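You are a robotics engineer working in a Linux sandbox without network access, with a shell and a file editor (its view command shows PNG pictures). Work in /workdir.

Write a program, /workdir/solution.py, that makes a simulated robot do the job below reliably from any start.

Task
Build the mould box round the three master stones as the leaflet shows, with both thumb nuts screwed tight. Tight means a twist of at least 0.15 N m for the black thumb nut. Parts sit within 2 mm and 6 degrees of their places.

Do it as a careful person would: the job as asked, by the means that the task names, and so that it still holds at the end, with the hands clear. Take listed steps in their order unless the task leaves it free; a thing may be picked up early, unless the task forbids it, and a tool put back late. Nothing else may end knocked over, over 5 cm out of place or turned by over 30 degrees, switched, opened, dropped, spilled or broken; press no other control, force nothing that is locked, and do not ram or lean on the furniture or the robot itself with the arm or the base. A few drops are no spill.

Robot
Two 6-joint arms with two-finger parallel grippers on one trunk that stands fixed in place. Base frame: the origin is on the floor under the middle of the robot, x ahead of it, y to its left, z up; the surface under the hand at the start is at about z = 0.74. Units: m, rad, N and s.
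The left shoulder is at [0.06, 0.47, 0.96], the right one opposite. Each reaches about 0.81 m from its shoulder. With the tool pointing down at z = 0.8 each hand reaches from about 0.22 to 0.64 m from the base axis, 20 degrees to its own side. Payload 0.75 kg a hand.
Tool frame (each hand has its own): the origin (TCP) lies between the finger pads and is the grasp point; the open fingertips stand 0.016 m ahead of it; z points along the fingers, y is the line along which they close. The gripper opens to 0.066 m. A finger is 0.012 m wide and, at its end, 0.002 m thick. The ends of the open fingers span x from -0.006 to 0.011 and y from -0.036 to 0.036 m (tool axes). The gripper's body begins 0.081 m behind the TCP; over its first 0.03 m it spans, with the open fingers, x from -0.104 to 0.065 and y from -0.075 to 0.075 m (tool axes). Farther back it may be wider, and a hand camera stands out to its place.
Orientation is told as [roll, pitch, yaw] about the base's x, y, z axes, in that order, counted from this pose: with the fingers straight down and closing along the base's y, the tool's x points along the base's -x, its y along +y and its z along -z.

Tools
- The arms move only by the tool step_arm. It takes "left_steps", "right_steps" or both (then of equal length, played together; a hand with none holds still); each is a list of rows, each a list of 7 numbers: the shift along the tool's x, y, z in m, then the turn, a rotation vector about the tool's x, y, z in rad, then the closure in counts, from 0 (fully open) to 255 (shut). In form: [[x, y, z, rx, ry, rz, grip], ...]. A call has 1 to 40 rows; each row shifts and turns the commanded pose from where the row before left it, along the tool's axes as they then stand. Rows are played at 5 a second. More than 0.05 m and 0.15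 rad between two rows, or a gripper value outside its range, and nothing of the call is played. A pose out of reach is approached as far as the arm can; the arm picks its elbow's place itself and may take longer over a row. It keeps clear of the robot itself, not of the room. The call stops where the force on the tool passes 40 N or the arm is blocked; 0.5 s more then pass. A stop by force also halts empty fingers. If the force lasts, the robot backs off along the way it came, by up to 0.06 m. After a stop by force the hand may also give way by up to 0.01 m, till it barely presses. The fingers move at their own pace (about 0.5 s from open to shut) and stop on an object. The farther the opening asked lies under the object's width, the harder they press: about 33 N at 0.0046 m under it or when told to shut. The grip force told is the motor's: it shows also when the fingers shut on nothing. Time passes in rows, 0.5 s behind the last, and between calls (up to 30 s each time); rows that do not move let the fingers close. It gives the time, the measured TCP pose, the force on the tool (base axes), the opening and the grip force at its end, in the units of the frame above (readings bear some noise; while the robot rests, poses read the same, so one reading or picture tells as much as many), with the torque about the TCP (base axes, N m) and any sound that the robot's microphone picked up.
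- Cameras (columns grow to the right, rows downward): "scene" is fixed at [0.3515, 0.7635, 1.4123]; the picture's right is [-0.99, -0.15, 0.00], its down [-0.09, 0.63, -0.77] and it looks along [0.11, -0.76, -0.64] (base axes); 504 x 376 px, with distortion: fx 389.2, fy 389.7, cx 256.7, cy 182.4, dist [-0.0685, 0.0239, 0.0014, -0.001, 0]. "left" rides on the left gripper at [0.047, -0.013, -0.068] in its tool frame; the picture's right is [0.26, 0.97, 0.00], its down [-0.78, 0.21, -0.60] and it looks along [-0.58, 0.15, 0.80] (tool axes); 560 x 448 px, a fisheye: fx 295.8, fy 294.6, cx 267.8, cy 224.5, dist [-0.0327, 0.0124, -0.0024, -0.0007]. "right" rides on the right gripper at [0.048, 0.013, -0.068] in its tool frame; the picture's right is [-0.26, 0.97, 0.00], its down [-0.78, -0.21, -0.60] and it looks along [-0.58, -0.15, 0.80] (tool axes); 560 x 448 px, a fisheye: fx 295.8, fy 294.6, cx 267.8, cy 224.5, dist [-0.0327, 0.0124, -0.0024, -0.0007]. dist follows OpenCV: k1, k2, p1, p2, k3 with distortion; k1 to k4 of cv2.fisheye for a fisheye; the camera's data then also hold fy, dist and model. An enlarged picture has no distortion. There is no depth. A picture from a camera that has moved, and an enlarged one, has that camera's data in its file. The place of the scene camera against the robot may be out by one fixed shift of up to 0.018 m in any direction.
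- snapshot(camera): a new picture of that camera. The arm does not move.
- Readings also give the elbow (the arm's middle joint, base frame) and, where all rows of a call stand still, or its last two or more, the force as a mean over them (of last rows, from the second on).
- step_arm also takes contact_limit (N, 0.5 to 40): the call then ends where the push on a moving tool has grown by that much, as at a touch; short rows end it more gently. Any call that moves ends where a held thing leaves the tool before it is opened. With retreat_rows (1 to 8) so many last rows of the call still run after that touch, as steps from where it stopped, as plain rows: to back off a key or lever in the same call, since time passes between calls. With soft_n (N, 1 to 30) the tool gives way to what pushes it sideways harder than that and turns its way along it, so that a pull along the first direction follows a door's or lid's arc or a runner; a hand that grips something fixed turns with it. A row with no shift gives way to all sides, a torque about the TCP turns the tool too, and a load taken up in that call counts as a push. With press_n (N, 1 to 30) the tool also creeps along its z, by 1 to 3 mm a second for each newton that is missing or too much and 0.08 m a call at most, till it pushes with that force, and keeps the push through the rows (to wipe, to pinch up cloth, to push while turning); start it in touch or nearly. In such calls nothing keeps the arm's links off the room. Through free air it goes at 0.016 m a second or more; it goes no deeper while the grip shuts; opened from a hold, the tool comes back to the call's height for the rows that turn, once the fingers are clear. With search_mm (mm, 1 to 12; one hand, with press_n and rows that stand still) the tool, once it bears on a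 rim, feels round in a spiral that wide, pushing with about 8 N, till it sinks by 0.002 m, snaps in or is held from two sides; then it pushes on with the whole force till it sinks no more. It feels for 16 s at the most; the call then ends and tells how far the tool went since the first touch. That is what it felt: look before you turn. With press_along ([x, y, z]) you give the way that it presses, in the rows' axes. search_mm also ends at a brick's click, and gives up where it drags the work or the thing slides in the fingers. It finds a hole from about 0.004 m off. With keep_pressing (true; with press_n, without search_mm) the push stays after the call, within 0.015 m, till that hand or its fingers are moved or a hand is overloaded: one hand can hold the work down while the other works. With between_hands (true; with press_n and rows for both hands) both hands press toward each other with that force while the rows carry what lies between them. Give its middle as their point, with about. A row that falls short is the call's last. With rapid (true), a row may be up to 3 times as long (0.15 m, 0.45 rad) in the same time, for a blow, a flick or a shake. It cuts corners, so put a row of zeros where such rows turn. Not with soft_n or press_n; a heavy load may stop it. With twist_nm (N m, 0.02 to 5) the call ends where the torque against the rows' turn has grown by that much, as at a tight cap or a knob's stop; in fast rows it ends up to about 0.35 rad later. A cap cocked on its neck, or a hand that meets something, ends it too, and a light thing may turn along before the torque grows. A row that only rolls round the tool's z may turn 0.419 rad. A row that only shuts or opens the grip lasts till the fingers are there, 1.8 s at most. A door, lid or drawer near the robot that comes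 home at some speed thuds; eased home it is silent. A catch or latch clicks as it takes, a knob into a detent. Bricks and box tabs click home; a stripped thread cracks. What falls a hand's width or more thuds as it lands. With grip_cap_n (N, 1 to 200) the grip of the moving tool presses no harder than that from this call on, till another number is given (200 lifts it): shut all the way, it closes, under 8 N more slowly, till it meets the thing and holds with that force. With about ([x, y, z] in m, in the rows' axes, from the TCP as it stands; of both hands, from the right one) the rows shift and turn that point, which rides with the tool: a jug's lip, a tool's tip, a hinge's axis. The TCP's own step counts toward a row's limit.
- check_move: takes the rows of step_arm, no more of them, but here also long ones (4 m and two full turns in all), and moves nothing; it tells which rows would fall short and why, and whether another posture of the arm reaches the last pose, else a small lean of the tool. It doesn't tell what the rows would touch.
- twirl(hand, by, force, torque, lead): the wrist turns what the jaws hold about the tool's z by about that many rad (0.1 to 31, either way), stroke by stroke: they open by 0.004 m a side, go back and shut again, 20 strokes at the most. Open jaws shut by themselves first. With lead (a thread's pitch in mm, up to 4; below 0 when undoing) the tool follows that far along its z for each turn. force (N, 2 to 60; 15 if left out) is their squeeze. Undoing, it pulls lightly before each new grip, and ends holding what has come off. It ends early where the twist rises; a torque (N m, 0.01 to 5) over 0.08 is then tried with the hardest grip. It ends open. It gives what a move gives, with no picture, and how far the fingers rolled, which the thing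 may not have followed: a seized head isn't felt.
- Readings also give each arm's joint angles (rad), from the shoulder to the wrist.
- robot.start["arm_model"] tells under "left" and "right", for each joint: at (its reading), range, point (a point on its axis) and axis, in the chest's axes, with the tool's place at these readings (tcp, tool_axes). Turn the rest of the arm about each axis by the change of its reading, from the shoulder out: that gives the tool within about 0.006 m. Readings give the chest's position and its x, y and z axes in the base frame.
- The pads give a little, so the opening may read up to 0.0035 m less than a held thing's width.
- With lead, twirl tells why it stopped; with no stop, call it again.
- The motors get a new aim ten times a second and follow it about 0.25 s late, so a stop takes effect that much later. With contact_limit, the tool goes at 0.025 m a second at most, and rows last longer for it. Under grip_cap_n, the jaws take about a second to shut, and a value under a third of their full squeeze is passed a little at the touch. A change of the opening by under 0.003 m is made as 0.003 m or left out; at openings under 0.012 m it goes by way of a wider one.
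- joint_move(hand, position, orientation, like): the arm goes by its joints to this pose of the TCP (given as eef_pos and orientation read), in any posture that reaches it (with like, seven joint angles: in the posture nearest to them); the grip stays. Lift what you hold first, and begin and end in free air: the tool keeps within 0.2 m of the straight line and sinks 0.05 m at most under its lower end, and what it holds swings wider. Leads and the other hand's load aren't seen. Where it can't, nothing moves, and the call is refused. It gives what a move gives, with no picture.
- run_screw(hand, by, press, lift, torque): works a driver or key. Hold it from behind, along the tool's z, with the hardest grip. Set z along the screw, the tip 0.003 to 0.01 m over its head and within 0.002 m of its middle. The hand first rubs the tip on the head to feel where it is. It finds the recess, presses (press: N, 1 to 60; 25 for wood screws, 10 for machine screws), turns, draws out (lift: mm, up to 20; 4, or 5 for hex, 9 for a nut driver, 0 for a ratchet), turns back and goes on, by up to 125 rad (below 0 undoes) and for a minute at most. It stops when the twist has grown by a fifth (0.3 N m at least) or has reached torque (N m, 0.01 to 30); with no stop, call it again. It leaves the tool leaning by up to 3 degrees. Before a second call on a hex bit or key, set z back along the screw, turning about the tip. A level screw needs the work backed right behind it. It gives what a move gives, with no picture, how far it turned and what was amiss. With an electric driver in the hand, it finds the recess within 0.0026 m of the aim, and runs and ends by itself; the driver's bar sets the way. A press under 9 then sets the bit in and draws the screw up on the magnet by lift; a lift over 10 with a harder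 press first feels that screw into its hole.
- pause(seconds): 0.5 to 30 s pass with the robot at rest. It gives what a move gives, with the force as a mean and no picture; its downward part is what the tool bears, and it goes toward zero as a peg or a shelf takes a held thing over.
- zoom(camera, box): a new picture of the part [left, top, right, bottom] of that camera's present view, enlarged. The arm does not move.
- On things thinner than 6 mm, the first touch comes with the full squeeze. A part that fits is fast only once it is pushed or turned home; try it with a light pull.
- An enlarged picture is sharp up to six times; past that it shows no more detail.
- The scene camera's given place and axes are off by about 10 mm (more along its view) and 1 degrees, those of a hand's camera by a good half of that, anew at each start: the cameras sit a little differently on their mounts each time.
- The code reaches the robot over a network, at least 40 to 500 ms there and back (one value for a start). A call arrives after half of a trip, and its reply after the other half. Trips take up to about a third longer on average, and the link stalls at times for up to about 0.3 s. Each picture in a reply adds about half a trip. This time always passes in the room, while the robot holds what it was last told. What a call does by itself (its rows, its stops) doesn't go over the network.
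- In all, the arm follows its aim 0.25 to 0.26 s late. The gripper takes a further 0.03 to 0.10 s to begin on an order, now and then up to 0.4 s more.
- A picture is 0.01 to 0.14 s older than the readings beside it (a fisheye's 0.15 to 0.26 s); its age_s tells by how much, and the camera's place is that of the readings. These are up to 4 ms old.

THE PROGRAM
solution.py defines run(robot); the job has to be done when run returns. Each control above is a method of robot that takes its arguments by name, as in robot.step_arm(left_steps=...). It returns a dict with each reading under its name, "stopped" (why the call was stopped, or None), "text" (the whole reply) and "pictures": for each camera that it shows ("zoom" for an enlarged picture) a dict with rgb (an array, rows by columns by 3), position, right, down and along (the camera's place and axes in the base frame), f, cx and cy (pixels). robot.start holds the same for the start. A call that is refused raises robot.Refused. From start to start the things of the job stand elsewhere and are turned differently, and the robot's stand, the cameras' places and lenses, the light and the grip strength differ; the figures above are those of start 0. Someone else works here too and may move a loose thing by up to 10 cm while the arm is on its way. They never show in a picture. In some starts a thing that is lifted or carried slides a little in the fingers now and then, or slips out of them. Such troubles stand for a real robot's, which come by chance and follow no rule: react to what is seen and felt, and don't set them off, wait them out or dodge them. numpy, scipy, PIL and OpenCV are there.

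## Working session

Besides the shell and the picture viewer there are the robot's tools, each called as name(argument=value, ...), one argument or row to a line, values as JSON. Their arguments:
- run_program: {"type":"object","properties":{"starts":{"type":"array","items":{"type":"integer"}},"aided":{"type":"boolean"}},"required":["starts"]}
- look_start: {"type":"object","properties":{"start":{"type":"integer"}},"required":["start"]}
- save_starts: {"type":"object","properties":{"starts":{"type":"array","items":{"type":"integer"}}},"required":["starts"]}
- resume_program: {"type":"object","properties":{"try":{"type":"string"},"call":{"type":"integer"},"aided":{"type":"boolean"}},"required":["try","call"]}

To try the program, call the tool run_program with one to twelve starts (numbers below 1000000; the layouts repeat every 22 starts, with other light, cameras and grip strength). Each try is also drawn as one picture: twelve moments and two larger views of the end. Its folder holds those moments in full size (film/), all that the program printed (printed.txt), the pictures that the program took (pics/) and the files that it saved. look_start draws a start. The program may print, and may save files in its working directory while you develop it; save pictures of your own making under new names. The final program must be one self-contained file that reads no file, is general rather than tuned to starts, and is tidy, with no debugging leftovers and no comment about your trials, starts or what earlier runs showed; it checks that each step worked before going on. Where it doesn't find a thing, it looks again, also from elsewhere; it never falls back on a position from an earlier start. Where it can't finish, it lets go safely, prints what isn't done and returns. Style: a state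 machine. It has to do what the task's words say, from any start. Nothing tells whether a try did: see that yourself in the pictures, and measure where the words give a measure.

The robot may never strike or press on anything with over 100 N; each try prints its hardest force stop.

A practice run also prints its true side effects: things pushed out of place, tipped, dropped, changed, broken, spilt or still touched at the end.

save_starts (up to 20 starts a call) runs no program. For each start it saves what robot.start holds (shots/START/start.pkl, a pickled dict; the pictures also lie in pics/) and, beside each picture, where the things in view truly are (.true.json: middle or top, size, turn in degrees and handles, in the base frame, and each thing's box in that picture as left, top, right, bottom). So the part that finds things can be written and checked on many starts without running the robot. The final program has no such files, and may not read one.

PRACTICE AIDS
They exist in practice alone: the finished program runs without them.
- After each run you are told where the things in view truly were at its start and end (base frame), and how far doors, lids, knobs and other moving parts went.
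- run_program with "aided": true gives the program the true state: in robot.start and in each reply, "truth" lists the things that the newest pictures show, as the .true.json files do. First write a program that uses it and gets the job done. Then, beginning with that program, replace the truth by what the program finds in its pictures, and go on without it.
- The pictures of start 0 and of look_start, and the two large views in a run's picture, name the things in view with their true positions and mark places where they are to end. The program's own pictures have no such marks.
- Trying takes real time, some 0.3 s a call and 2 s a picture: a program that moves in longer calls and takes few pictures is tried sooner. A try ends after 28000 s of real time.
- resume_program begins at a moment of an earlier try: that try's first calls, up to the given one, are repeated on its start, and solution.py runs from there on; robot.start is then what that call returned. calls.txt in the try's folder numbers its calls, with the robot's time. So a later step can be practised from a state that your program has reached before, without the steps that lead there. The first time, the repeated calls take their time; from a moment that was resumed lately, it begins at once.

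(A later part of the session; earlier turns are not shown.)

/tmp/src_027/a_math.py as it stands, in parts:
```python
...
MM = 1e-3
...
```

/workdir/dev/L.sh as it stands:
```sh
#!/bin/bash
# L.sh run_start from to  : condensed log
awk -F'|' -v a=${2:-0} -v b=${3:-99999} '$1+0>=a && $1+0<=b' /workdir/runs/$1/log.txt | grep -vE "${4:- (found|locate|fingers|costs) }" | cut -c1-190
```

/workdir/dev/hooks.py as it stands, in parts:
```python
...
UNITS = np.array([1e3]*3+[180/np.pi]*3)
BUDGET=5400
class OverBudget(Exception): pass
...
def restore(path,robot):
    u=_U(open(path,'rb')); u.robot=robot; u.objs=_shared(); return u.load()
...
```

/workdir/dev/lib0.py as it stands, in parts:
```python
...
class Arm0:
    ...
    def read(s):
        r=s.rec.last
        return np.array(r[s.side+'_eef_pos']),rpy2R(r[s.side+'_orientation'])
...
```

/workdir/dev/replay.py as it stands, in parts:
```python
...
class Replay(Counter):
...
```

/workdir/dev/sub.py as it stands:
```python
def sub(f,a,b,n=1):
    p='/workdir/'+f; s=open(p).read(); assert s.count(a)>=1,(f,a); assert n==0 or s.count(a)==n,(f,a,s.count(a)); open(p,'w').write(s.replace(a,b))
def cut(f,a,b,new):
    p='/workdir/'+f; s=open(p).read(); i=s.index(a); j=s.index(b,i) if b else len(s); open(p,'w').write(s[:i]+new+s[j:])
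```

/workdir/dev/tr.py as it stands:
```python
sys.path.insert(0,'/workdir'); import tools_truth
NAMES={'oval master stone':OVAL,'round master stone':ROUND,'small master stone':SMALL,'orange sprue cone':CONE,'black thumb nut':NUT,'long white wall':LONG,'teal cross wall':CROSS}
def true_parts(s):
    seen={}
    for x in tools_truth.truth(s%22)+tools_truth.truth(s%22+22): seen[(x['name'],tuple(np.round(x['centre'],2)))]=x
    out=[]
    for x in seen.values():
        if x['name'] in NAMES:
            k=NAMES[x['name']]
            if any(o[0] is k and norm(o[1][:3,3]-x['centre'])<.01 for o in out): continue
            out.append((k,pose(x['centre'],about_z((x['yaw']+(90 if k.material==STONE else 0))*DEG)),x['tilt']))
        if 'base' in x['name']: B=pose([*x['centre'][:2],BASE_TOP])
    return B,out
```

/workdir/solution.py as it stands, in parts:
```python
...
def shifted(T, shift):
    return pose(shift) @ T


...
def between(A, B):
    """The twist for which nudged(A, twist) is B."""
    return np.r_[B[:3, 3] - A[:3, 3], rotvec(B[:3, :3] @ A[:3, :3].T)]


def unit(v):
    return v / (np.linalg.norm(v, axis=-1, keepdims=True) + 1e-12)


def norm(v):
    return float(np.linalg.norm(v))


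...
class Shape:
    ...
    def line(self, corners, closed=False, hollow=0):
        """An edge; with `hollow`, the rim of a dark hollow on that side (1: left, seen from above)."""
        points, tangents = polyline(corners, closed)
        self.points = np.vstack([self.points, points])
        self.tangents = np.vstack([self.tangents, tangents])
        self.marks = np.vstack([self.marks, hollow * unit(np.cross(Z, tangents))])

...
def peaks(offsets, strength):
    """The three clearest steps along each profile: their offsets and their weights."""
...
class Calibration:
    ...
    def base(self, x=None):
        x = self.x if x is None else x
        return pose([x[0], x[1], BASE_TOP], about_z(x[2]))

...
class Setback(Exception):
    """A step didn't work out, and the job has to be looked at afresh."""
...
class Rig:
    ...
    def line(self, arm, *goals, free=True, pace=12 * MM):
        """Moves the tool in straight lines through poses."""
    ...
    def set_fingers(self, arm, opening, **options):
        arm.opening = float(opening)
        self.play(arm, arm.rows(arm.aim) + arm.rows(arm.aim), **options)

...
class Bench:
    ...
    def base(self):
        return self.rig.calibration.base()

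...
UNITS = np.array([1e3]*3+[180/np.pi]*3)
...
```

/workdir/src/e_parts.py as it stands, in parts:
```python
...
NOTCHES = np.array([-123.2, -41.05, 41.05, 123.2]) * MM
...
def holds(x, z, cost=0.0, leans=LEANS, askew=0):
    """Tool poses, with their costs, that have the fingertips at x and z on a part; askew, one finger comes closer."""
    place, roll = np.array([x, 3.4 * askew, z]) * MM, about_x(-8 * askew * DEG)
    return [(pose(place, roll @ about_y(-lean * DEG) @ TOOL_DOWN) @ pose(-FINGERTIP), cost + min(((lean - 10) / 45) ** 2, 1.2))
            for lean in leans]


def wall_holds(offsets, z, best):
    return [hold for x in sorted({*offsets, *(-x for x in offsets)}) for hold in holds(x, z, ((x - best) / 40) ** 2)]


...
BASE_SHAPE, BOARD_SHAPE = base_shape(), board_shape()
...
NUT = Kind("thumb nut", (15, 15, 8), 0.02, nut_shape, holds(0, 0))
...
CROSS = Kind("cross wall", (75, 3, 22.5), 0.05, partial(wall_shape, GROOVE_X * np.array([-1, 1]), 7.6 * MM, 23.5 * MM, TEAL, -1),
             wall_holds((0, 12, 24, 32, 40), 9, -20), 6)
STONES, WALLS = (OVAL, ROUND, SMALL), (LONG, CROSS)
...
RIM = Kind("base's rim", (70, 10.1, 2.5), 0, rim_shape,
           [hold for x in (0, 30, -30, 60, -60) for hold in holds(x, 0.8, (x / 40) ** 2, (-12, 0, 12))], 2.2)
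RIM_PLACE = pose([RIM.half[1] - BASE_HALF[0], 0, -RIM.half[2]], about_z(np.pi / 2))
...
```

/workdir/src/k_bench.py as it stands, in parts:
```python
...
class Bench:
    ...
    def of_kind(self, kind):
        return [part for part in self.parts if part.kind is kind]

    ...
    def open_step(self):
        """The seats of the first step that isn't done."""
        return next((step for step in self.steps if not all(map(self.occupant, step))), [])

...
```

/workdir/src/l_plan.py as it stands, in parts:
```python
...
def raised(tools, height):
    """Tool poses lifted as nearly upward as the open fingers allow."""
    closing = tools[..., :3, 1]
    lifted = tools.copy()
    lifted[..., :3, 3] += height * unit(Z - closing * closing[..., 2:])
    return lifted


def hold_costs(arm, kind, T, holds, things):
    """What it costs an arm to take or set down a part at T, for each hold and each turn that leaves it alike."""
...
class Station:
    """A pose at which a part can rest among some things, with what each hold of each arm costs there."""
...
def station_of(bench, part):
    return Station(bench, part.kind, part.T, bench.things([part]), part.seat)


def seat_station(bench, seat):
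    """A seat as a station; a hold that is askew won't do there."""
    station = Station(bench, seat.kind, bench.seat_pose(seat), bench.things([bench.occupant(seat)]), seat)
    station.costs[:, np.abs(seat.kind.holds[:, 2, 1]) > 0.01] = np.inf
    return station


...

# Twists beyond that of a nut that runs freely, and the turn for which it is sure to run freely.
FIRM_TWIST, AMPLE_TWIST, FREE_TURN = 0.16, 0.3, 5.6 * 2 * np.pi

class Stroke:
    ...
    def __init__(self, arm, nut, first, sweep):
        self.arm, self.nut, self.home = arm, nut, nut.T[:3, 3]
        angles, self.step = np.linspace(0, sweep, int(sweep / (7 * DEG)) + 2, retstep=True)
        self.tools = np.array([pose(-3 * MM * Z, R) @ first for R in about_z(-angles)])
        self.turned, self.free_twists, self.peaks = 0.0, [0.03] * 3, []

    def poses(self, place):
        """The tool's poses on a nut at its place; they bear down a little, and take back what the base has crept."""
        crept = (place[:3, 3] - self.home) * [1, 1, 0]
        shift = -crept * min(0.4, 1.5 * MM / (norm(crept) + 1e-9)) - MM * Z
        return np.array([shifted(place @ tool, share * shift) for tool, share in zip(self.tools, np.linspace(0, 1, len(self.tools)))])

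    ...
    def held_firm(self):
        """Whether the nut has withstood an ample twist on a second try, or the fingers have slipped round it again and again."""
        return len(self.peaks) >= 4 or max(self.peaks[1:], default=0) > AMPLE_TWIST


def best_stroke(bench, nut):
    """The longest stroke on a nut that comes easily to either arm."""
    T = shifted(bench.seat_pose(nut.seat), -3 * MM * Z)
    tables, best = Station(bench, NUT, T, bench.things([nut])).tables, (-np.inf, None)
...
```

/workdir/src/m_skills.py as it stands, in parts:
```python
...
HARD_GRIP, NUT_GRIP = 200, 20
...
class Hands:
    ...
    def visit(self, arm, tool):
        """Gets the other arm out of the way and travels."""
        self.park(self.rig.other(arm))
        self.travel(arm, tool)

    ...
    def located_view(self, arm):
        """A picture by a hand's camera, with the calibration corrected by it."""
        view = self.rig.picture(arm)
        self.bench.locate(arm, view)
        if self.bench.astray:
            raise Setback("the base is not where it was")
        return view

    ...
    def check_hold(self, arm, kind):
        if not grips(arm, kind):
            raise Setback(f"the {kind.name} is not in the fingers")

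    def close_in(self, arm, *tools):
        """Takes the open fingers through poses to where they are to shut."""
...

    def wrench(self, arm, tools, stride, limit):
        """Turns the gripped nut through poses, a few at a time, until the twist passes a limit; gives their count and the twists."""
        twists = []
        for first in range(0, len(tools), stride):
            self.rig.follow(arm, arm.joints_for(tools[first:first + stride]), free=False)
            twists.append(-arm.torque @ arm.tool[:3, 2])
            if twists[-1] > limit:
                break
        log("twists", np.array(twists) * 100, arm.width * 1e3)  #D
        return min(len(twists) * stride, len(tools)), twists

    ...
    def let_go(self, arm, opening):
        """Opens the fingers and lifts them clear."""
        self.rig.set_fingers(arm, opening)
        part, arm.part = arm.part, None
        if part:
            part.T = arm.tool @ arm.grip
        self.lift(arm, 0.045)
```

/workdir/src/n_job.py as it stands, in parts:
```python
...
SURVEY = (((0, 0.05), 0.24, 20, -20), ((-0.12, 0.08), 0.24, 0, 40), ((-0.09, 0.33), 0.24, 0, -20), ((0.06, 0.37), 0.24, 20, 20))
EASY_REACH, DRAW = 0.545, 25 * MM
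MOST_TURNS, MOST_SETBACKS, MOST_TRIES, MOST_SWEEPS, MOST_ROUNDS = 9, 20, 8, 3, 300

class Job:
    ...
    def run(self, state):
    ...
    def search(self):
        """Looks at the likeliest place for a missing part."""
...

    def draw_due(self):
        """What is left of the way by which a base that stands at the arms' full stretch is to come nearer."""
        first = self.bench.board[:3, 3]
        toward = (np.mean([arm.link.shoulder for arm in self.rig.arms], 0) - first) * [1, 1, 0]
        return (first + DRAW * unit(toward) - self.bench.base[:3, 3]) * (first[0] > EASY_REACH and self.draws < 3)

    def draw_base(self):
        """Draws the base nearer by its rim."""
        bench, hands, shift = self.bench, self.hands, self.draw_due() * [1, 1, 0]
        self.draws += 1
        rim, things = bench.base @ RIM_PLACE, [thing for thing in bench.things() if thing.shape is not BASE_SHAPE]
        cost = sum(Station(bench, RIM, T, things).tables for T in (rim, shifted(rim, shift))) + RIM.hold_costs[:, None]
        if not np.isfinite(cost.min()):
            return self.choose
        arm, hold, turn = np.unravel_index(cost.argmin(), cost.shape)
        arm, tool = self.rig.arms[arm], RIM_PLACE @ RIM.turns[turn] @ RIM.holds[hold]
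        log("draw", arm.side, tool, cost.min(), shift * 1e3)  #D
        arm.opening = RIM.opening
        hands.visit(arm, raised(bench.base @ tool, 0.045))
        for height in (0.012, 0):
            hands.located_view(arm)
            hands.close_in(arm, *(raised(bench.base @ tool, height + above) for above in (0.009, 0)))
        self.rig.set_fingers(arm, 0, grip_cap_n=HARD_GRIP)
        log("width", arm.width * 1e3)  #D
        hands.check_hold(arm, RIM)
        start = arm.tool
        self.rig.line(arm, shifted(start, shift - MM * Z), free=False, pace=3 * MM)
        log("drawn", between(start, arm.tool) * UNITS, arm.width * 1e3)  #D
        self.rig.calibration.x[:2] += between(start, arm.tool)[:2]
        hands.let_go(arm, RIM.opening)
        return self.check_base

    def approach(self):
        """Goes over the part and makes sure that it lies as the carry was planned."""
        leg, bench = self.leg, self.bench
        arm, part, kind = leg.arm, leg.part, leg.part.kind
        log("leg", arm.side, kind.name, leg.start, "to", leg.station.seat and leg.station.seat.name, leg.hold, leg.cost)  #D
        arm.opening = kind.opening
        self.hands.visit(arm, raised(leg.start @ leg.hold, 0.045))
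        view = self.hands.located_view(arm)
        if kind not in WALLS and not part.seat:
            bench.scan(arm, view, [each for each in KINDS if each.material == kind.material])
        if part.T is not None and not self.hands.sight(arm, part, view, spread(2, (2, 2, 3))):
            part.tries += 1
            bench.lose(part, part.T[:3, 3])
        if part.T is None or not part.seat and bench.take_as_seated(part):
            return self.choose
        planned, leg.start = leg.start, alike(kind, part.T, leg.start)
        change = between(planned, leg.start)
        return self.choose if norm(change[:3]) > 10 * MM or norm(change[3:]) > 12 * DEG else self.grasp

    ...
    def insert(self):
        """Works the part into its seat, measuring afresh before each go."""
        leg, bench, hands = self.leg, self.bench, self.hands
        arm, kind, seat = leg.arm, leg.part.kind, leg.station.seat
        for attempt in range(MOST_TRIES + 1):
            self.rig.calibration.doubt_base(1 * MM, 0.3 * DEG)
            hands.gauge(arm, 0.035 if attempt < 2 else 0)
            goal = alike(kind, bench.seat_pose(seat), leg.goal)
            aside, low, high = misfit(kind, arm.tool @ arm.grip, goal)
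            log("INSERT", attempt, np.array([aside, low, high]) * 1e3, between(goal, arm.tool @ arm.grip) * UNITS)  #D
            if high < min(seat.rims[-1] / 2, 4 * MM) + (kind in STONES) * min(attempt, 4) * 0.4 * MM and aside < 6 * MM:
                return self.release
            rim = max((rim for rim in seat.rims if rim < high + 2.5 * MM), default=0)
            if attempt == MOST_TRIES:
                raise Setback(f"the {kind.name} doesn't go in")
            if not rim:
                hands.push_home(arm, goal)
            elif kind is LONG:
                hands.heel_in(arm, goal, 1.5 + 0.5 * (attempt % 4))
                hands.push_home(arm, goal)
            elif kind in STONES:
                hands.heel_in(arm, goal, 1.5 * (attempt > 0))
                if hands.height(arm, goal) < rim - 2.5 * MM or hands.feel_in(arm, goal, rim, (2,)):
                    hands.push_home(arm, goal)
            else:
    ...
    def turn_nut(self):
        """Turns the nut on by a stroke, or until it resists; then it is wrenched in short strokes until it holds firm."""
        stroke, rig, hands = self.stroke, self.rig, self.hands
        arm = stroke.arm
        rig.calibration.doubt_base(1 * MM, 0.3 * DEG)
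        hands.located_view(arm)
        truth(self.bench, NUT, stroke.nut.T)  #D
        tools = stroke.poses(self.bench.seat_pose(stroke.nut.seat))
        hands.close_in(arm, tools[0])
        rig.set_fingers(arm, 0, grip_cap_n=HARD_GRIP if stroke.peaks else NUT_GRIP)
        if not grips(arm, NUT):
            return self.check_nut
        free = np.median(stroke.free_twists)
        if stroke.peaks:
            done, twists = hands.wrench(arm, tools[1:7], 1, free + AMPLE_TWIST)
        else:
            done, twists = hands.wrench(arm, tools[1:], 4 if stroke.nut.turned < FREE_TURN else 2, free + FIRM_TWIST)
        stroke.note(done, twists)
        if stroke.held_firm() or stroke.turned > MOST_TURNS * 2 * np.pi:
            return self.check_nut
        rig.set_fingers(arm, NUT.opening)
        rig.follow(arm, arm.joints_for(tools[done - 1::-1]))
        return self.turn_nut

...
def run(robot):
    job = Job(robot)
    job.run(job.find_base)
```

View /workdir/runs/030_start38/film.png

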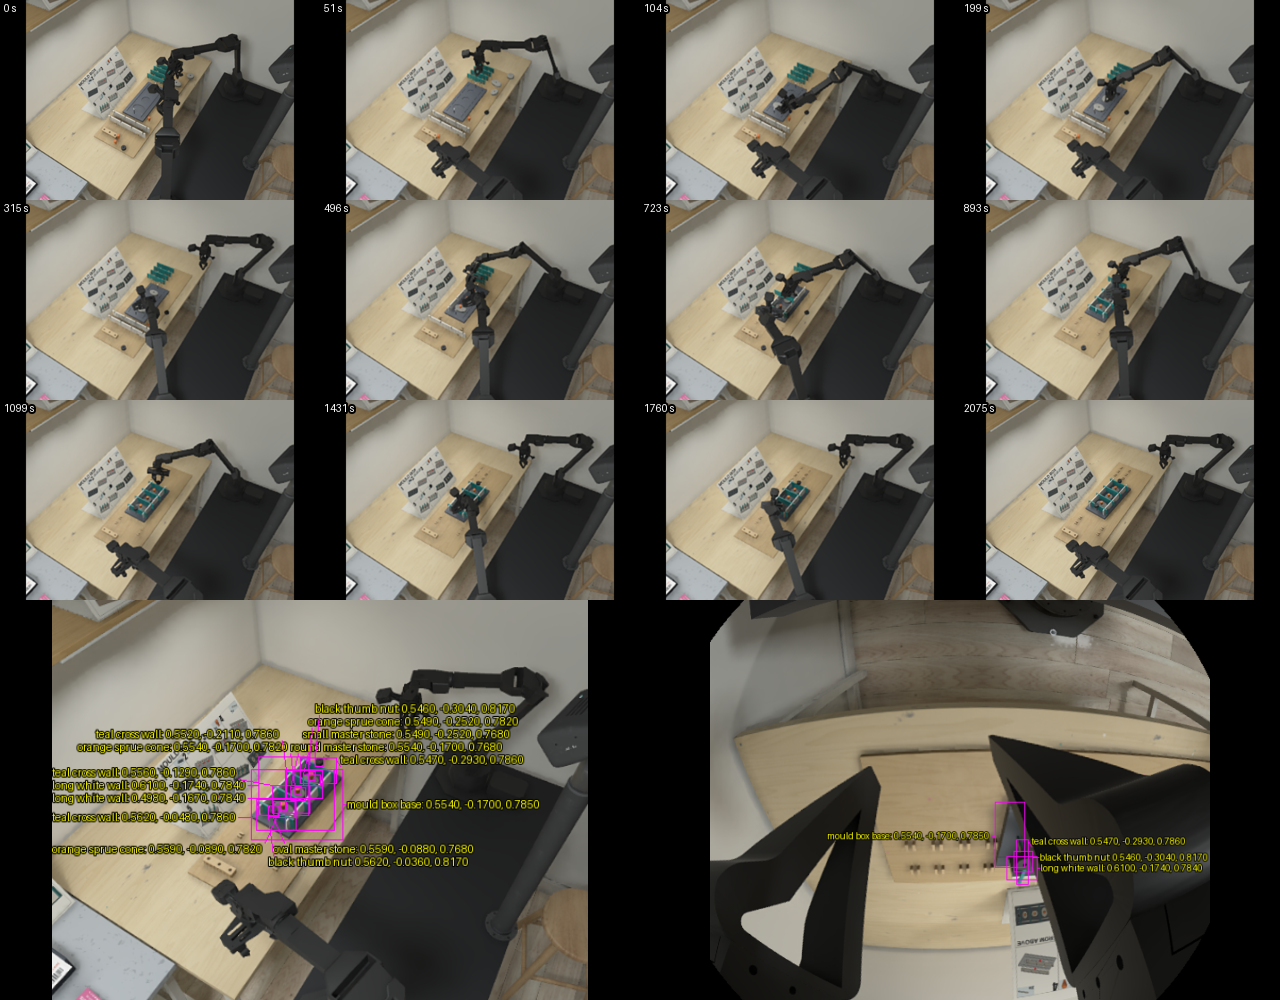

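```bash
cd /workdir; ls shots | tr '\n' ' '; for t in 12 18 24 30 36; do echo THR $t; python dev/fake.py "[6,16,17,18]" $t 2>&1 | grep -v "^   "; done
```

```text
0 1 10 11 12 13 14 15 16 17 18 19 2 22 23 24 25 26 27 28 29 3 30 31 32 33 34 35 36 37 38 39 4 40 41 5 6 7 8 9 THR 12
6 [ 0.563 -0.041] r:ova_0(15) l:ova>50 r:sma>38 r:rou>30 DRAW(8) l:con>-50 r:con>38 l:con>30 l:lon>38/-20(15) r:lon>50/-72(10) l:lon>38/-20 r:cro>45/-12(13) l:cro>38/-12 r:cro>45/-12 r:cro>20/-24 r:cro>10/-24 l:thu>30 r:thu>20 T:r10/180 T:l30/120
16 [ 0.563 -0.141] r:ova>45 r:sma>38 r:rou>20 DRAW(6) l:con_30 l:con>50 r:con>30 r:con>20 r:lon>50/-85(12) l:lon>50/-72(9) r:cro>30/-24 r:cro>20/-24 r:cro>10/-24 r:cro>10/-24 l:thu>38 r:thu>10 T:r0/180 T:r38/70
17 [0.563 0.009] r:ova_20 l:sma_0(12) l:sma_0 l:ova>38 r:sma>38 l:rou>38 DRAW(8) l:con>50 l:con>38 l:con>20 l:lon>50/-85(13) l:lon>30/0 r:cro>38/-12 r:cro>20/-24 !!NOWAY(cross wall 1,cross wall 2) l:thu_10 l:thu>10 r:thu>20 T:l20/150 T:r20/130
18 [ 0.563 -0.141] r:ova>38 r:sma>38 r:rou>20 DRAW(7) l:con_30 l:con_30 l:con>50 r:con>30 r:con>30 r:lon>50/-85(12) l:lon>50/-72(9) r:cro>30/-24 r:cro>20/-24 r:cro>10/-24 r:cro>10/-24 l:thu_10 l:thu>38 r:thu>20 T:r38/70 T:r0/180
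THR 18
6 [ 0.563 -0.041] r:ova_0(15) l:ova>50 r:sma>38 r:rou>30 DRAW(8) l:con>-50 r:con>38 l:con>30 l:lon>38/-20(13) r:lon>50/-60(9) l:lon>38/-20 r:cro>38/-12(11) l:cro>38/-12 r:cro>38/-12 r:cro>20/-24 r:cro>10/-24 l:thu>30 r:thu>20 T:r0/180 T:l30/120
16 [ 0.563 -0.141] r:ova>45 r:sma>38 r:rou>20 DRAW(6) l:con_30 l:con>45 r:con>30 r:con>20 r:lon>50/-85(12) l:lon>50/-60(8) r:cro>30/-24 r:cro>20/-24 r:cro>10/-24 r:cro>10/-24 l:thu>38 r:thu>10 T:r0/180 T:r38/70
17 [0.563 0.009] r:ova_20 l:sma_0(12) l:sma_0 l:ova>38 r:sma>38 l:rou>38 DRAW(8) l:con>50 l:con>38 l:con>20 l:lon>50/-85(12) l:lon>30/0 r:cro>38/-12 r:cro>20/-24 !!NOWAY(cross wall 1,cross wall 2) l:thu_10 l:thu>10 r:thu>20 T:l10/150 T:r20/150
18 [ 0.563 -0.141] r:ova>38 r:sma>38 r:rou>20 DRAW(7) l:con_30 l:con_30 l:con>45 r:con>30 r:con>30 r:lon>50/-85(12) l:lon>50/-60(8) r:cro>30/-24 r:cro>20/-24 r:cro>10/-24 r:cro>10/-24 l:thu_10 l:thu>38 r:thu>20 T:r38/70 T:r0/180
THR 24
6 [ 0.563 -0.041] r:ova_0(15) l:ova>50 r:sma>38 r:rou>30 DRAW(8) l:con>-50 r:con>38 l:con>30 l:lon>38/-20(12) r:lon>45/-60 l:lon>38/-20 r:cro>38/-12(11) l:cro>38/-12 r:cro>38/-12 r:cro>20/-24 r:cro>10/-24 l:thu>30 r:thu>20 T:r0/180 T:l20/120
16 [ 0.563 -0.141] r:ova>45 r:sma>38 r:rou>20 DRAW(6) l:con_30 l:con>45 r:con>30 r:con>20 l:lon>50/-60(12) r:lon>38/-20 l:lon>50/-60 r:cro>30/-24 r:cro>20/-24 r:cro>10/-24 r:cro>10/-24 l:thu>38 r:thu>10 T:r0/180 T:l30/50
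17 [0.563 0.009] r:ova_20 l:sma_0(12) l:sma_0 l:ova>38 r:sma>38 l:rou>38 DRAW(8) l:con>45 l:con>30 l:con>20 l:lon>50/-72(10) l:lon>30/0 r:cro>30/-12 r:cro>10/-24 !!NOWAY(cross wall 1,cross wall 2) l:thu_10 l:thu>10 r:thu>30 T:l10/170 T:r20/150
18 [ 0.563 -0.141] r:ova>38 r:sma>38 r:rou>20 DRAW(7) l:con_30 l:con_30 l:con>45 r:con>30 r:con>30 l:lon>50/-60(12) r:lon>38/-20 l:lon>50/-60 r:cro>30/-24 r:cro>20/-24 r:cro>10/-24 r:cro>10/-24 l:thu_10 l:thu>38 r:thu>20 T:r30/50 T:r0/180
THR 30
6 [ 0.563 -0.041] r:ova_0(15) l:ova>50 r:sma>38 r:rou>30 DRAW(8) l:con>-50 r:con>38 l:con>30 l:lon>30/-20(12) r:lon>45/-60 l:lon>38/0 r:cro>38/-12(10) l:cro>38/-12 r:cro>38/-12 r:cro>20/-24 r:cro>10/-24 l:thu>30 r:thu>20 T:r0/180 T:l20/120
16 [ 0.563 -0.141] r:ova>45 r:sma>38 r:rou>20 DRAW(6) l:con>45(9) r:con>30 l:con>45 r:con>20 l:lon>45/-60(12) r:lon>38/0 l:lon>45/-60 r:cro>30/-24 r:cro>20/-24 r:cro>10/-24 r:cro>10/-24 l:thu>30 r:thu>10 T:r0/180 T:l30/70
17 [0.563 0.009] r:ova_20 l:sma_0(12) l:sma_0 l:ova>38 r:sma>38 l:rou>38 DRAW(8) l:con>45 l:con>30 l:con>20 l:lon>50/-60(9) l:lon>30/0 r:cro>30/-12(14) l:cro>45/-12(10) r:cro>30/-12(14) l:cro>45/-12(10) r:cro>30/-12 r:cro>10/-24 l:thu_20 l:thu>10 r:thu>20 T:l10/170 T:r10/150
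18 [ 0.563 -0.141] r:ova>38 r:sma>38 r:rou>20 DRAW(7) l:con>45(9) l:con_-50(13) r:con>55 r:con>30 l:con>45 l:lon>45/-60(12) r:lon>38/0 l:lon>45/-60 r:cro>30/-24 r:cro>20/-24 r:cro>10/-24 r:cro>10/-24 l:thu_10 l:thu>30 r:thu>20 T:l30/70 T:r0/180
THR 36
Still running in the background as job /tmp/bash_jobs.1000/52c9c033d7bb (pid 10751).
```

```bash
cd /workdir; kill -- -$(cat /tmp/bash_jobs.1000/52c9c033d7bb/pid); cat > /tmp/p5.py <<'E'
exec(open('/workdir/dev/replay.py').read())
log=lambda *a:None
R=Replay.__new__(Replay); R.dir='/workdir/runs/030_start39'
f=sorted(glob.glob(R.dir+'/ck/0425_choose.pkl'))[0]
job=restore(f,R)[0]; b=job.bench; x=job.rig.calibration.x; x0=x.copy()
print(b.board[:2,3],x[:3])
extra=holds(-68,9,3,(20,30,38,45,50))+holds(68,9,3,(-20,))[:0]
CROSS.holds=np.concatenate([CROSS.holds,[h for h,c in extra]]); CROSS.hold_costs=np.r_[CROSS.hold_costs,[c for h,c in extra]]
n=len(extra)
for sh in ((-12,0),(-24,0),(-30,0),(-35,0),(-22,10),(-26,11),(-30,15),(-25,25)):
    x[:2]=b.board[:2,3]+np.array(sh)*MM; x[2]=0; out=[]
    for seat in b.steps[3]:
        st=seat_station(b,seat); c=st.costs+CROSS.hold_costs
        out.append('%.1f(%.1f)/%.1f(%.1f)'%(c[0,:-n].min(),c[0,-n:].min(),c[1,:-n].min(),c[1,-n:].min()))
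    print(sh,'  '.join(out))
for p in b.of_kind(CROSS):
    c=station_of(b,p).costs+CROSS.hold_costs; print(c[1,:-n].min(),c[1,-n:])
E
time python /tmp/p5.py
```

```text
[0.569 0.01 ] [0.555 0.008 0.013]
(-12, 0) 0.1(3.8)/inf(inf)  0.5(3.7)/inf(7.3)  inf(4.5)/0.8(3.7)  inf(inf)/0.1(3.7)
(-24, 0) 0.0(3.8)/inf(inf)  0.4(3.7)/inf(6.0)  inf(4.3)/0.7(3.7)  inf(inf)/0.1(3.8)
(-30, 0) 0.0(3.8)/inf(inf)  0.4(3.7)/inf(5.5)  inf(4.2)/0.6(3.7)  inf(inf)/0.1(3.8)
(-35, 0) 0.0(3.8)/inf(inf)  0.3(3.7)/inf(5.2)  5.2(4.1)/0.6(3.7)  inf(inf)/0.1(3.8)
(-22, 10) 0.0(3.8)/inf(inf)  0.3(3.7)/inf(inf)  4.7(4.1)/0.9(3.7)  inf(inf)/0.1(3.7)
(-26, 11) 0.0(3.8)/inf(inf)  0.3(3.7)/inf(inf)  3.8(4.0)/0.8(3.7)  inf(inf)/0.1(3.7)
(-30, 15) 0.0(3.8)/inf(inf)  0.2(3.7)/inf(inf)  2.8(3.9)/0.9(3.7)  inf(inf)/0.1(3.8)
(-25, 25) 0.0(3.8)/inf(inf)  0.2(3.7)/inf(inf)  2.2(3.8)/1.4(3.7)  inf(inf)/0.1(3.7)
0.09048567220315573 [3.089 3.292 3.658 3.951 4.184]
0.026698422728823598 [3.082 3.425 3.93  4.147 4.285]
0.021102255396435166 [3.075 3.681 4.318 4.38  4.395]
0.016811524451046146 [3.099 4.023   inf 4.617 4.495]bash: kill: (-10751) - No such process

real	0m1.362s
user	0m1.467s
sys	0m0.067s
```

```bash
cd /workdir; cat > /tmp/e.py <<'E'
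exec(open('/workdir/dev/sub.py').read())
sub('src/e_parts.py','''wall_holds((0, 12, 24, 32, 40), 9, -20), 6)''','''wall_holds((0, 12, 24, 32, 40), 9, -20) + holds(-68, 9, 3.5, (20, 30, 38, 45)), 6)''')
sub('src/e_parts.py','''holds(x, 0.8, (x / 40) ** 2, (-12, 0, 12))''','''holds(x, 0.8, 0, (-12, 0, 12))''')
sub('src/e_parts.py','''for x in (0, 30, -30, 60, -60) for''','''for x in range(-60, 61, 15) for''')
sub('src/n_job.py','EASY_REACH, DRAW = 0.545, 25 * MM','EASY_REACH, DRAW = 0.545, 28 * MM')
cut('src/n_job.py','    def draw_due(self):','    def approach(self):','''    def draw_due(self):
        """How far a base that stood at the arms' full stretch has yet to come nearer, and a cross wall's place midway between them."""
        first = self.bench.board[:3, 3]
        aside = np.clip(min(first[1] + NOTCHES, key=abs), -DRAW / 2, DRAW / 2)
        return (first - [DRAW, aside, 0] - self.bench.base[:3, 3]) * (first[0] > EASY_REACH and self.draws < 3)

    def draw_base(self):
        """Draws the base nearer by its rim, pulling in line with its middle."""
        bench, hands, shift = self.bench, self.hands, self.draw_due()
        self.draws += 1
        rim, things = bench.base @ RIM_PLACE, [thing for thing in bench.things() if thing.shape is not BASE_SHAPE]
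        tools = (RIM_PLACE @ RIM.turns)[None] @ RIM.holds[:, None]
        levers = np.cross(tools[..., :3, 3], unit(shift))[..., 2]
        cost = sum(Station(bench, RIM, T, things).tables for T in (rim, shifted(rim, shift)))
        cost += RIM.hold_costs[:, None] + (levers / 0.03) ** 2
        if not np.isfinite(cost.min()):
            return self.choose
        arm, hold, turn = np.unravel_index(cost.argmin(), cost.shape)
        arm, tool = self.rig.arms[arm], tools[hold, turn]
        log("draw", arm.side, tool, cost.min(), shift * 1e3)  #D
        arm.opening = RIM.opening
        hands.visit(arm, raised(bench.base @ tool, 0.045))
        for height in (0.012, 0):
            hands.located_view(arm)
            hands.close_in(arm, *(raised(bench.base @ tool, height + above) for above in (0.009, 0)))
        self.rig.set_fingers(arm, 0, grip_cap_n=HARD_GRIP)
        log("width", arm.width * 1e3)  #D
        hands.check_hold(arm, RIM)
        self.rig.calibration.x[:2] += hands.pull(arm, shift)[:2]
        hands.let_go(arm, RIM.opening)
        return self.check_base

''')
sub('src/m_skills.py','''    def wrench(self''','''    def pull(self, arm, shift):
        """Slides what the fingers hold, and then aims beyond by as much as the soft arm has lagged; gives how far it came."""
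        start, lag = arm.tool, np.zeros(3)
        for _ in range(2):
            self.rig.line(arm, shifted(start, shift + lag - MM * Z), free=False, pace=3 * MM)
            lag = np.clip(shift - between(start, arm.tool)[:3], -10 * MM, 10 * MM) * [1, 1, 0]
            log("drawn", between(start, arm.tool) * UNITS, arm.width * 1e3)  #D
        return between(start, arm.tool)[:3]

    def wrench(self''')
sub('src/n_job.py','''        """Works the part into its seat, measuring afresh before each go."""''','''        """Works the part into its seat, measuring afresh before each go and casting about more widely after each miss."""''')
sub('src/n_job.py','''                raise Setback(f"the {kind.name} doesn't go in")
''','''                raise Setback(f"the {kind.name} doesn't go in")
            goal = shifted(goal, self.random.uniform(-1, 1, 3) * [1, 1, 0] * max(attempt - 2, 0) * 0.6 * MM)
''')
sub('src/l_plan.py','''    def poses(self, place):
        """The tool's poses on a nut at its place; they bear down a little, and take back what the base has crept."""
        crept = (place[:3, 3] - self.home) * [1, 1, 0]
        shift = -crept * min(0.4, 1.5 * MM / (norm(crept) + 1e-9)) - MM * Z
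''','''    def poses(self, place):
        """The tool's poses on a nut at its place; they bear down a little, and take back what the base has crept."""
        self.crept = (place[:3, 3] - self.home) * [1, 1, 0]
        shift = -self.crept * min(0.4, 2 * MM / (norm(self.crept) + 1e-9)) - MM * Z
''')
sub('src/l_plan.py','''self.turned, self.free_twists, self.peaks = 0.0, [0.03] * 3, []''','''self.turned, self.crept, self.free_twists, self.peaks = 0.0, np.zeros(3), [0.03] * 3, []''')
sub('src/l_plan.py','''        return len(self.peaks) >= 4 or max(self.peaks[1:], default=0) > AMPLE_TWIST
''','''        return len(self.peaks) >= 4 or max(self.peaks[1:], default=0) > AMPLE_TWIST

    def is_spent(self):
        """Whether the nut should have been tight long since, or the base has crept so far that another stroke may suit it better."""
        return self.turned > MOST_TURN or norm(self.crept) > 9 * MM and not self.peaks
''')
sub('src/l_plan.py','''# Twists beyond that of a nut that runs freely, and the turn for which it is sure to run freely.
FIRM_TWIST, AMPLE_TWIST, FREE_TURN = 0.16, 0.3, 5.6 * 2 * np.pi''','''# Twists beyond that of a nut that runs freely, the turn for which it is sure to run freely, and one that it never needs.
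FIRM_TWIST, AMPLE_TWIST = 0.16, 0.3
FREE_TURN, MOST_TURN = 5.6 * 2 * np.pi, 9 * 2 * np.pi''')
sub('src/n_job.py','''stroke.turned > MOST_TURNS * 2 * np.pi:''','''stroke.is_spent():''')
sub('src/n_job.py','''MOST_TURNS, MOST_SETBACKS, MOST_TRIES, MOST_SWEEPS, MOST_ROUNDS = 9, 20, 8, 3, 300''','''MOST_SETBACKS, MOST_TRIES, MOST_SWEEPS, MOST_ROUNDS = 20, 8, 3, 300''')
E
python /tmp/e.py; cat dev/build.py; python dev/build.py --resume 030_start39 425_choose; grep -n "^RESUME" solution.py
```

```text
import sys,glob,re
# usage: build.py [--final] [--resume RUN CALL] [extra files]  -> solution.py
a=sys.argv[1:]
parts=sorted(glob.glob('/workdir/src/[a-z]_*.py'))
txt=''.join(open(f).read().rstrip('\n')+'\n\n' for f in parts)
if '--final' in a:
    txt=''.join(l for l in txt.splitlines(True) if not l.rstrip().endswith('#D'))
    txt=re.sub(r'\n{4,}','\n\n\n',txt)
else:
    res=None
    if a[:1]==['--resume']:
        res=sorted(glob.glob('/workdir/runs/%s*/ck/%04d_*%s*'%(a[1],int(a[2].split('_')[0]),a[2].partition('_')[2])))[0]; a=a[3:]; print(res)
    txt+='RESUME=%r\n'%res+open('/workdir/dev/hooks.py').read()
    for f in a: txt+='\n'+open(f).read()
open('/workdir/solution.py','w').write(txt.rstrip('\n')+'\n')
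compile(txt,'solution.py','exec')
/workdir/runs/030_start39/ck/0425_choose.pkl
2403:RESUME='/workdir/runs/030_start39/ck/0425_choose.pkl'
```

```bash
cd /workdir; cat > /tmp/exp3.py <<'E'
def experiment(job,state):
    choose=job.choose
    def choose2():
        s=job.bench.open_step()
        if s and s[0].kind is NUT: return job.withdraw
        return choose()
    choose2.__name__='choose'
    globals()['checkpoint']=lambda job,state: log('==',state.__name__)
    job.choose=choose2
    job.run(job.choose)
E
python dev/build.py --resume 030_start39 425_choose /tmp/exp3.py
```

```text
/workdir/runs/030_start39/ck/0425_choose.pkl
```

resume_program(
  try="030_start39",
  call=425,
  aided=true,
)

```text
start 39: the program ran to its end; ended at 1192 s after 257 calls; force stops 0; side effects: none; picture: runs/031_start39/film.png
truly, at the start (base frame, m): oval master stone middle [0.458, -0.281, 0.758], turned -86.0 degrees; orange sprue cone middle [0.534, 0.394, 0.768], turned -18.0 degrees; round master stone middle [0.418, -0.069, 0.758], turned 67.0 degrees; orange sprue cone middle [0.7, 0.333, 0.759], turned -165.0 degrees; small master stone middle [0.429, 0.112, 0.758], turned 29.0 degrees; orange sprue cone middle [0.692, 0.126, 0.768], turned 124.0 degrees; long white wall middle [0.543, 0.214, 0.774], turned 0.0 degrees; long white wall middle [0.543, 0.259, 0.774], turned 0.0 degrees; teal cross wall middle [0.603, -0.196, 0.771], turned 0.0 degrees; teal cross wall middle [0.603, -0.243, 0.771], turned 0.0 degrees; teal cross wall middle [0.603, -0.29, 0.771], turned 0.0 degrees; teal cross wall middle [0.603, -0.337, 0.771], turned 0.0 degrees; black thumb nut middle [0.477, 0.395, 0.757], turned 109.0 degrees; black thumb nut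 middle [0.388, 0.341, 0.755], turned -128.0 degrees; casting work board middle [0.543, 0.009, 0.754], turned -90.0 degrees; mould box base middle [0.563, 0.009, 0.785], turned -90.0 degrees
truly, at the end (base frame, m): oval master stone middle [0.553, 0.091, 0.768], turned 93.0 degrees; orange sprue cone middle [0.554, 0.091, 0.782], turned -17.0 degrees; round master stone middle [0.555, 0.009, 0.768], turned 69.0 degrees; orange sprue cone middle [0.555, 0.009, 0.782], turned 129.0 degrees; small master stone middle [0.557, -0.072, 0.768], turned -88.0 degrees; orange sprue cone middle [0.557, -0.072, 0.782], turned 106.0 degrees; long white wall middle [0.499, 0.008, 0.784], turned -89.0 degrees; long white wall middle [0.611, 0.011, 0.784], turned -89.0 degrees; teal cross wall middle [0.552, 0.133, 0.786], turned 1.0 degrees; teal cross wall middle [0.556, -0.031, 0.787], turned 1.0 degrees; teal cross wall middle [0.554, 0.051, 0.786], turned 1.0 degrees; teal cross wall middle [0.558, -0.113, 0.786], turned 1.0 degrees; black thumb nut middle [0.477, 0.395, 0.757], turned 109.0 degrees; black thumb nut middle [0.387, 0.341, 0.754], turned -130.0 degrees
Not done: the left thumb nut is not in place; the right thumb nut is not in place
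calls 682 t 1191.9 real 1302 seated 12 setbacks 0
```

```bash
cd /workdir; python dev/W.py 031 cross; dev/L.sh 031_start39 425 700 " (found|fingers|settle|==|locate) " | grep -E "leg|INSERT|feel|home|VERIFY" | cut -c1-150
```

```text
031_start39 @425 r #3 x-17.2 l38 n5 g0.72 v | @468 r #2 x-74.6 l45 n7 g0.72 v | @533 l #1 x-74.6 l45 n5 g0.78 v | @580 r #3 x-17.2 l38 n6 g0.72 v | @634 r #4 x-25.1 l20 n5 g0.67 v
425|0 leg right cross wall <609.7 -195.3 771.5 tilt0/0 yaw0> to cross wall 3 <-17.2 0.0 21.5 tilt142/0 yaw180> 13.59
441|793 INSERT 0 [4.9 63.4 69.1] [-3.6 -1.1 66.2 -0.4 2.2 -0.4]
447|800 INSERT 1 [1.4 48.6 49.1] [1.0 0.7 48.8 0.3 -0.2 0.1]
452|808   feel 0 [1.9 40.9 41.4]
454|808 INSERT 2 [1.5 41.2 42.4] [-0.2 -1.2 41.8 -0.4 0.5 0.1]
457|811 INSERT 3 [0.4 24.7 24.7] [-0.1 -0.2 24.7 -0.3 -0.0 -0.1]
462|820   feel 0 [1.0 19.1 19.7]
463|822   home [1.2 0.4 0.6]
465|822 INSERT 4 [0.7 0.5 0.9] [-0.0 -0.7 0.7 -0.0 0.1 -0.0]
468|827 VERIFY cross wall 3 [0.3 0.3 0.4] 0.20
468|827 leg right cross wall <610.1 -290.0 771.5 tilt0/0 yaw0> to cross wall 2 <-74.6 0.0 20.7 tilt135/0 yaw180> 10.98
483|860 INSERT 0 [1.4 65.6 65.6] [-0.9 -0.4 65.6 -0.5 -0.0 -0.4]
489|867 INSERT 1 [0.8 49.0 49.6] [0.4 -0.5 49.3 0.0 -0.2 -0.1]
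494|876   feel 0 [0.8 46.9 47.4]
495|880   feel 1.20 [1.7 39.4 39.6]
497|880 INSERT 2 [1.7 39.3 40.3] [0.0 -1.4 39.8 -0.5 0.4 0.1]
503|887 INSERT 3 [1.4 25.4 26.0] [-0.1 -1.0 25.7 -0.0 0.2 -0.3]
508|895   feel 0 [1.6 26.5 26.8]
509|899   feel 1.20 [1.3 24.2 24.4]
510|903   feel 2.20 [1.4 21.9 22.1]
513|904 INSERT 4 [0.4 25.8 26.2] [-0.3 -0.1 26.0 0.1 0.2 0.1]
518|913   feel 0 [2.1 28.4 28.8]
519|917   feel 1.20 [0.4 20.2 20.6]
520|921   feel 2.20 [0.3 20.6 21.1]
523|922 INSERT 5 [1.3 28.6 28.9] [0.3 -0.9 28.7 0.1 0.1 -0.3]
526|928   feel 0 [1.6 23.9 24.0]
527|932   feel 1.20 [1.8 15.6 16.4]
528|934   home [0.8 0.6 0.6]
530|934 INSERT 6 [0.2 0.5 0.9] [-0.0 -0.1 0.7 0.5 0.1 -0.0]
533|939 VERIFY cross wall 2 [0.2 0.1 0.6] 0.24
533|939 leg left cross wall <555.8 -34.1 786.5 tilt0/0 yaw1> to cross wall 1 <-74.6 0.0 20.7 tilt135/0 yaw180> 9.39
550|980 INSERT 0 [1.5 59.7 60.9] [-1.2 -0.5 60.3 0.6 0.5 0.2]
554|984 INSERT 1 [1.1 47.5 47.6] [1.0 -0.4 47.6 0.0 0.0 0.2]
559|993   feel 0 [1.7 44.5 44.7]
560|996   feel 1.20 [1.8 39.4 40.0]
562|996 INSERT 2 [1.5 38.8 39.8] [0.7 1.3 39.3 -0.0 0.4 -0.1]
568|1003 INSERT 3 [1.0 24.9 25.1] [1.0 0.2 25.0 -0.2 0.1 -0.1]
573|1012   feel 0 [0.6 20.6 20.9]
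574|1016   feel 1.20 [1.4 17.8 18.1]
575|1018   home [0.5 0.4 0.6]
577|1018 INSERT 4 [1.2 0.0 0.3] [0.8 -0.6 0.2 -0.5 -0.1 -0.0]
580|1022 VERIFY cross wall 1 [0.8 -0.6 -0.3] 0.14
580|1022 leg right cross wall <609.9 -242.6 771.5 tilt0/0 yaw0> to cross wall 3 <-17.2 0.0 21.5 tilt142/0 yaw180> 4.60
596|1059 INSERT 0 [5.0 65.2 70.0] [-4.2 0.3 67.6 -0.5 1.8 0.2]
602|1066 INSERT 1 [1.1 47.6 47.9] [0.9 -0.4 47.8 0.1 -0.1 0.1]
607|1074   feel 0 [0.7 40.2 40.7]
609|1074 INSERT 2 [0.7 40.1 41.7] [-0.3 -0.3 40.9 -0.1 0.6 -0.1]
615|1082 INSERT 3 [0.8 24.4 25.4] [0.1 -0.5 24.9 -0.0 -0.4 -0.2]
619|1089   feel 0 [0.9 18.9 18.9]
620|1091   home [4.1 11.8 14.2]
622|1091 INSERT 4 [1.2 9.4 20.4] [-0.8 0.1 14.8 0.5 -4.2 -0.2]
627|1100   feel 0 [0.8 20.9 20.9]
628|1104   feel 1.20 [1.5 16.9 17.5]
629|1107   home [1.0 -0.2 0.2]
631|1107 INSERT 5 [0.6 0.1 1.2] [0.2 0.4 0.7 -0.1 0.4 -0.2]
634|1111 VERIFY cross wall 3 [0.1 -0.4 -0.1] 0.21
634|1111 leg right cross wall <610.2 -337.3 771.5 tilt0/0 yaw0> to cross wall 4 <-25.1 0.0 22.4 tilt160/0 yaw180> 3.62
649|1141 INSERT 0 [4.2 63.4 66.2] [-2.8 -2.4 64.8 -0.3 1.1 0.1]
655|1148 INSERT 1 [1.4 45.9 46.0] [-1.0 0.9 46.0 0.0 0.0 -0.0]
660|1157   feel 0 [1.0 41.2 41.9]
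662|1157 INSERT 2 [1.0 41.2 42.2] [-0.8 -0.1 41.7 -0.2 0.4 -0.1]
667|1162 INSERT 3 [0.4 25.6 25.8] [-0.0 0.3 25.7 0.1 -0.1 -0.0]
672|1171   feel 0 [0.4 19.1 19.9]
673|1174   home [0.5 -0.2 -0.1]
675|1174 INSERT 4 [0.4 -0.7 -0.5] [0.1 -0.2 -0.6 -0.1 -0.1 0.1]
678|1178 VERIFY cross wall 4 [0.2 -0.7 -0.2] 0.25
```

```bash
cd /workdir; python - <<'E'
import glob,re
n=0
for d in sorted(glob.glob('runs/0[23]*_start*')):
    try: L=open(d+'/log.txt').read().splitlines()
    except: continue
    st=leg=None; legs=0; out=[]
    for l in L:
        m=re.search(r' == (\w+)',l)
        if m: st=m.group(1)
        m=re.search(r' leg (\w)\w+ (\w+)',l)
        if m: leg=m.group(2); legs+=1
        if 'STOPPED' in l and 'left the tool' in l or 'not in the fingers' in l: out.append('%s:%s@%s#%d'%(leg,st,l.split('|')[0],legs)+re.sub(r'.*(row \d+|fingers).*',r'(\1)',l))
    if legs>8 or out: print(d[5:],legs,out)
E
```

```text
024_start0 0 ['None:None@206#0(row 12)']
026_start0 19 []
026_start1 1937 ['oval:carry@51#1(row 9)']
026_start10 1813 []
026_start15 98 []
026_start2 321 []
026_start3 529 []
026_start4 19 []
026_start5 15 ['oval:carry@91#3(row 8)', 'cross:grasp@524#14(row 6)']
026_start6 130 []
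026_start7 2221 ['cross:grasp@413#28(row 7)']
026_start8 597 []
026_start9 82 []
027_start1 17 ['thumb:spin_nut@1002#17(row 16)']
027_start10 18 []
027_start11 16 []
027_start12 16 ['thumb:try_nut@965#16(row 1)']
027_start13 19 ['long:grasp@302#10(row 6)', 'thumb:spin_nut@691#19(row 26)']
027_start14 17 ['small:grasp@74#2(row 8)', 'cross:grasp@356#11(row 5)', 'thumb:spin_nut@853#17(row 12)']
027_start16 17 ['cross:grasp@410#12(row 6)', 'cross:grasp@422#13(row 6)']
027_start17 23 ['oval:grasp@54#1(row 8)', 'round:grasp@175#7(row 6)']
027_start18 20 ['small:grasp@70#1(row 7)']
027_start19 21 []
027_start5 21 []
027_start7 16 []
030_start23 16 []
030_start25 17 []
030_start27 18 []
030_start28 23 ['cross:grasp@1536#19(row 7)']
030_start30 18 []
030_start34 17 []
030_start36 17 ['small:grasp@73#2(row 7)']
030_start37 21 ['oval:carry@157#1(row 29)', 'oval:grasp@170#2(row 6)', 'cross:grasp@659#17(row 7)']
030_start38 16 ['cross:grasp@417#12(row 7)']
030_start39 13 []
030_start40 17 []
030_start41 24 ['small:grasp@91#3(row 7)']
```

```bash
cd /workdir; sed -i 's/^BUDGET=5400/BUDGET=6500/' dev/hooks.py; python dev/build.py; cp -r src /tmp/src_032
```

```text
(no output)
```

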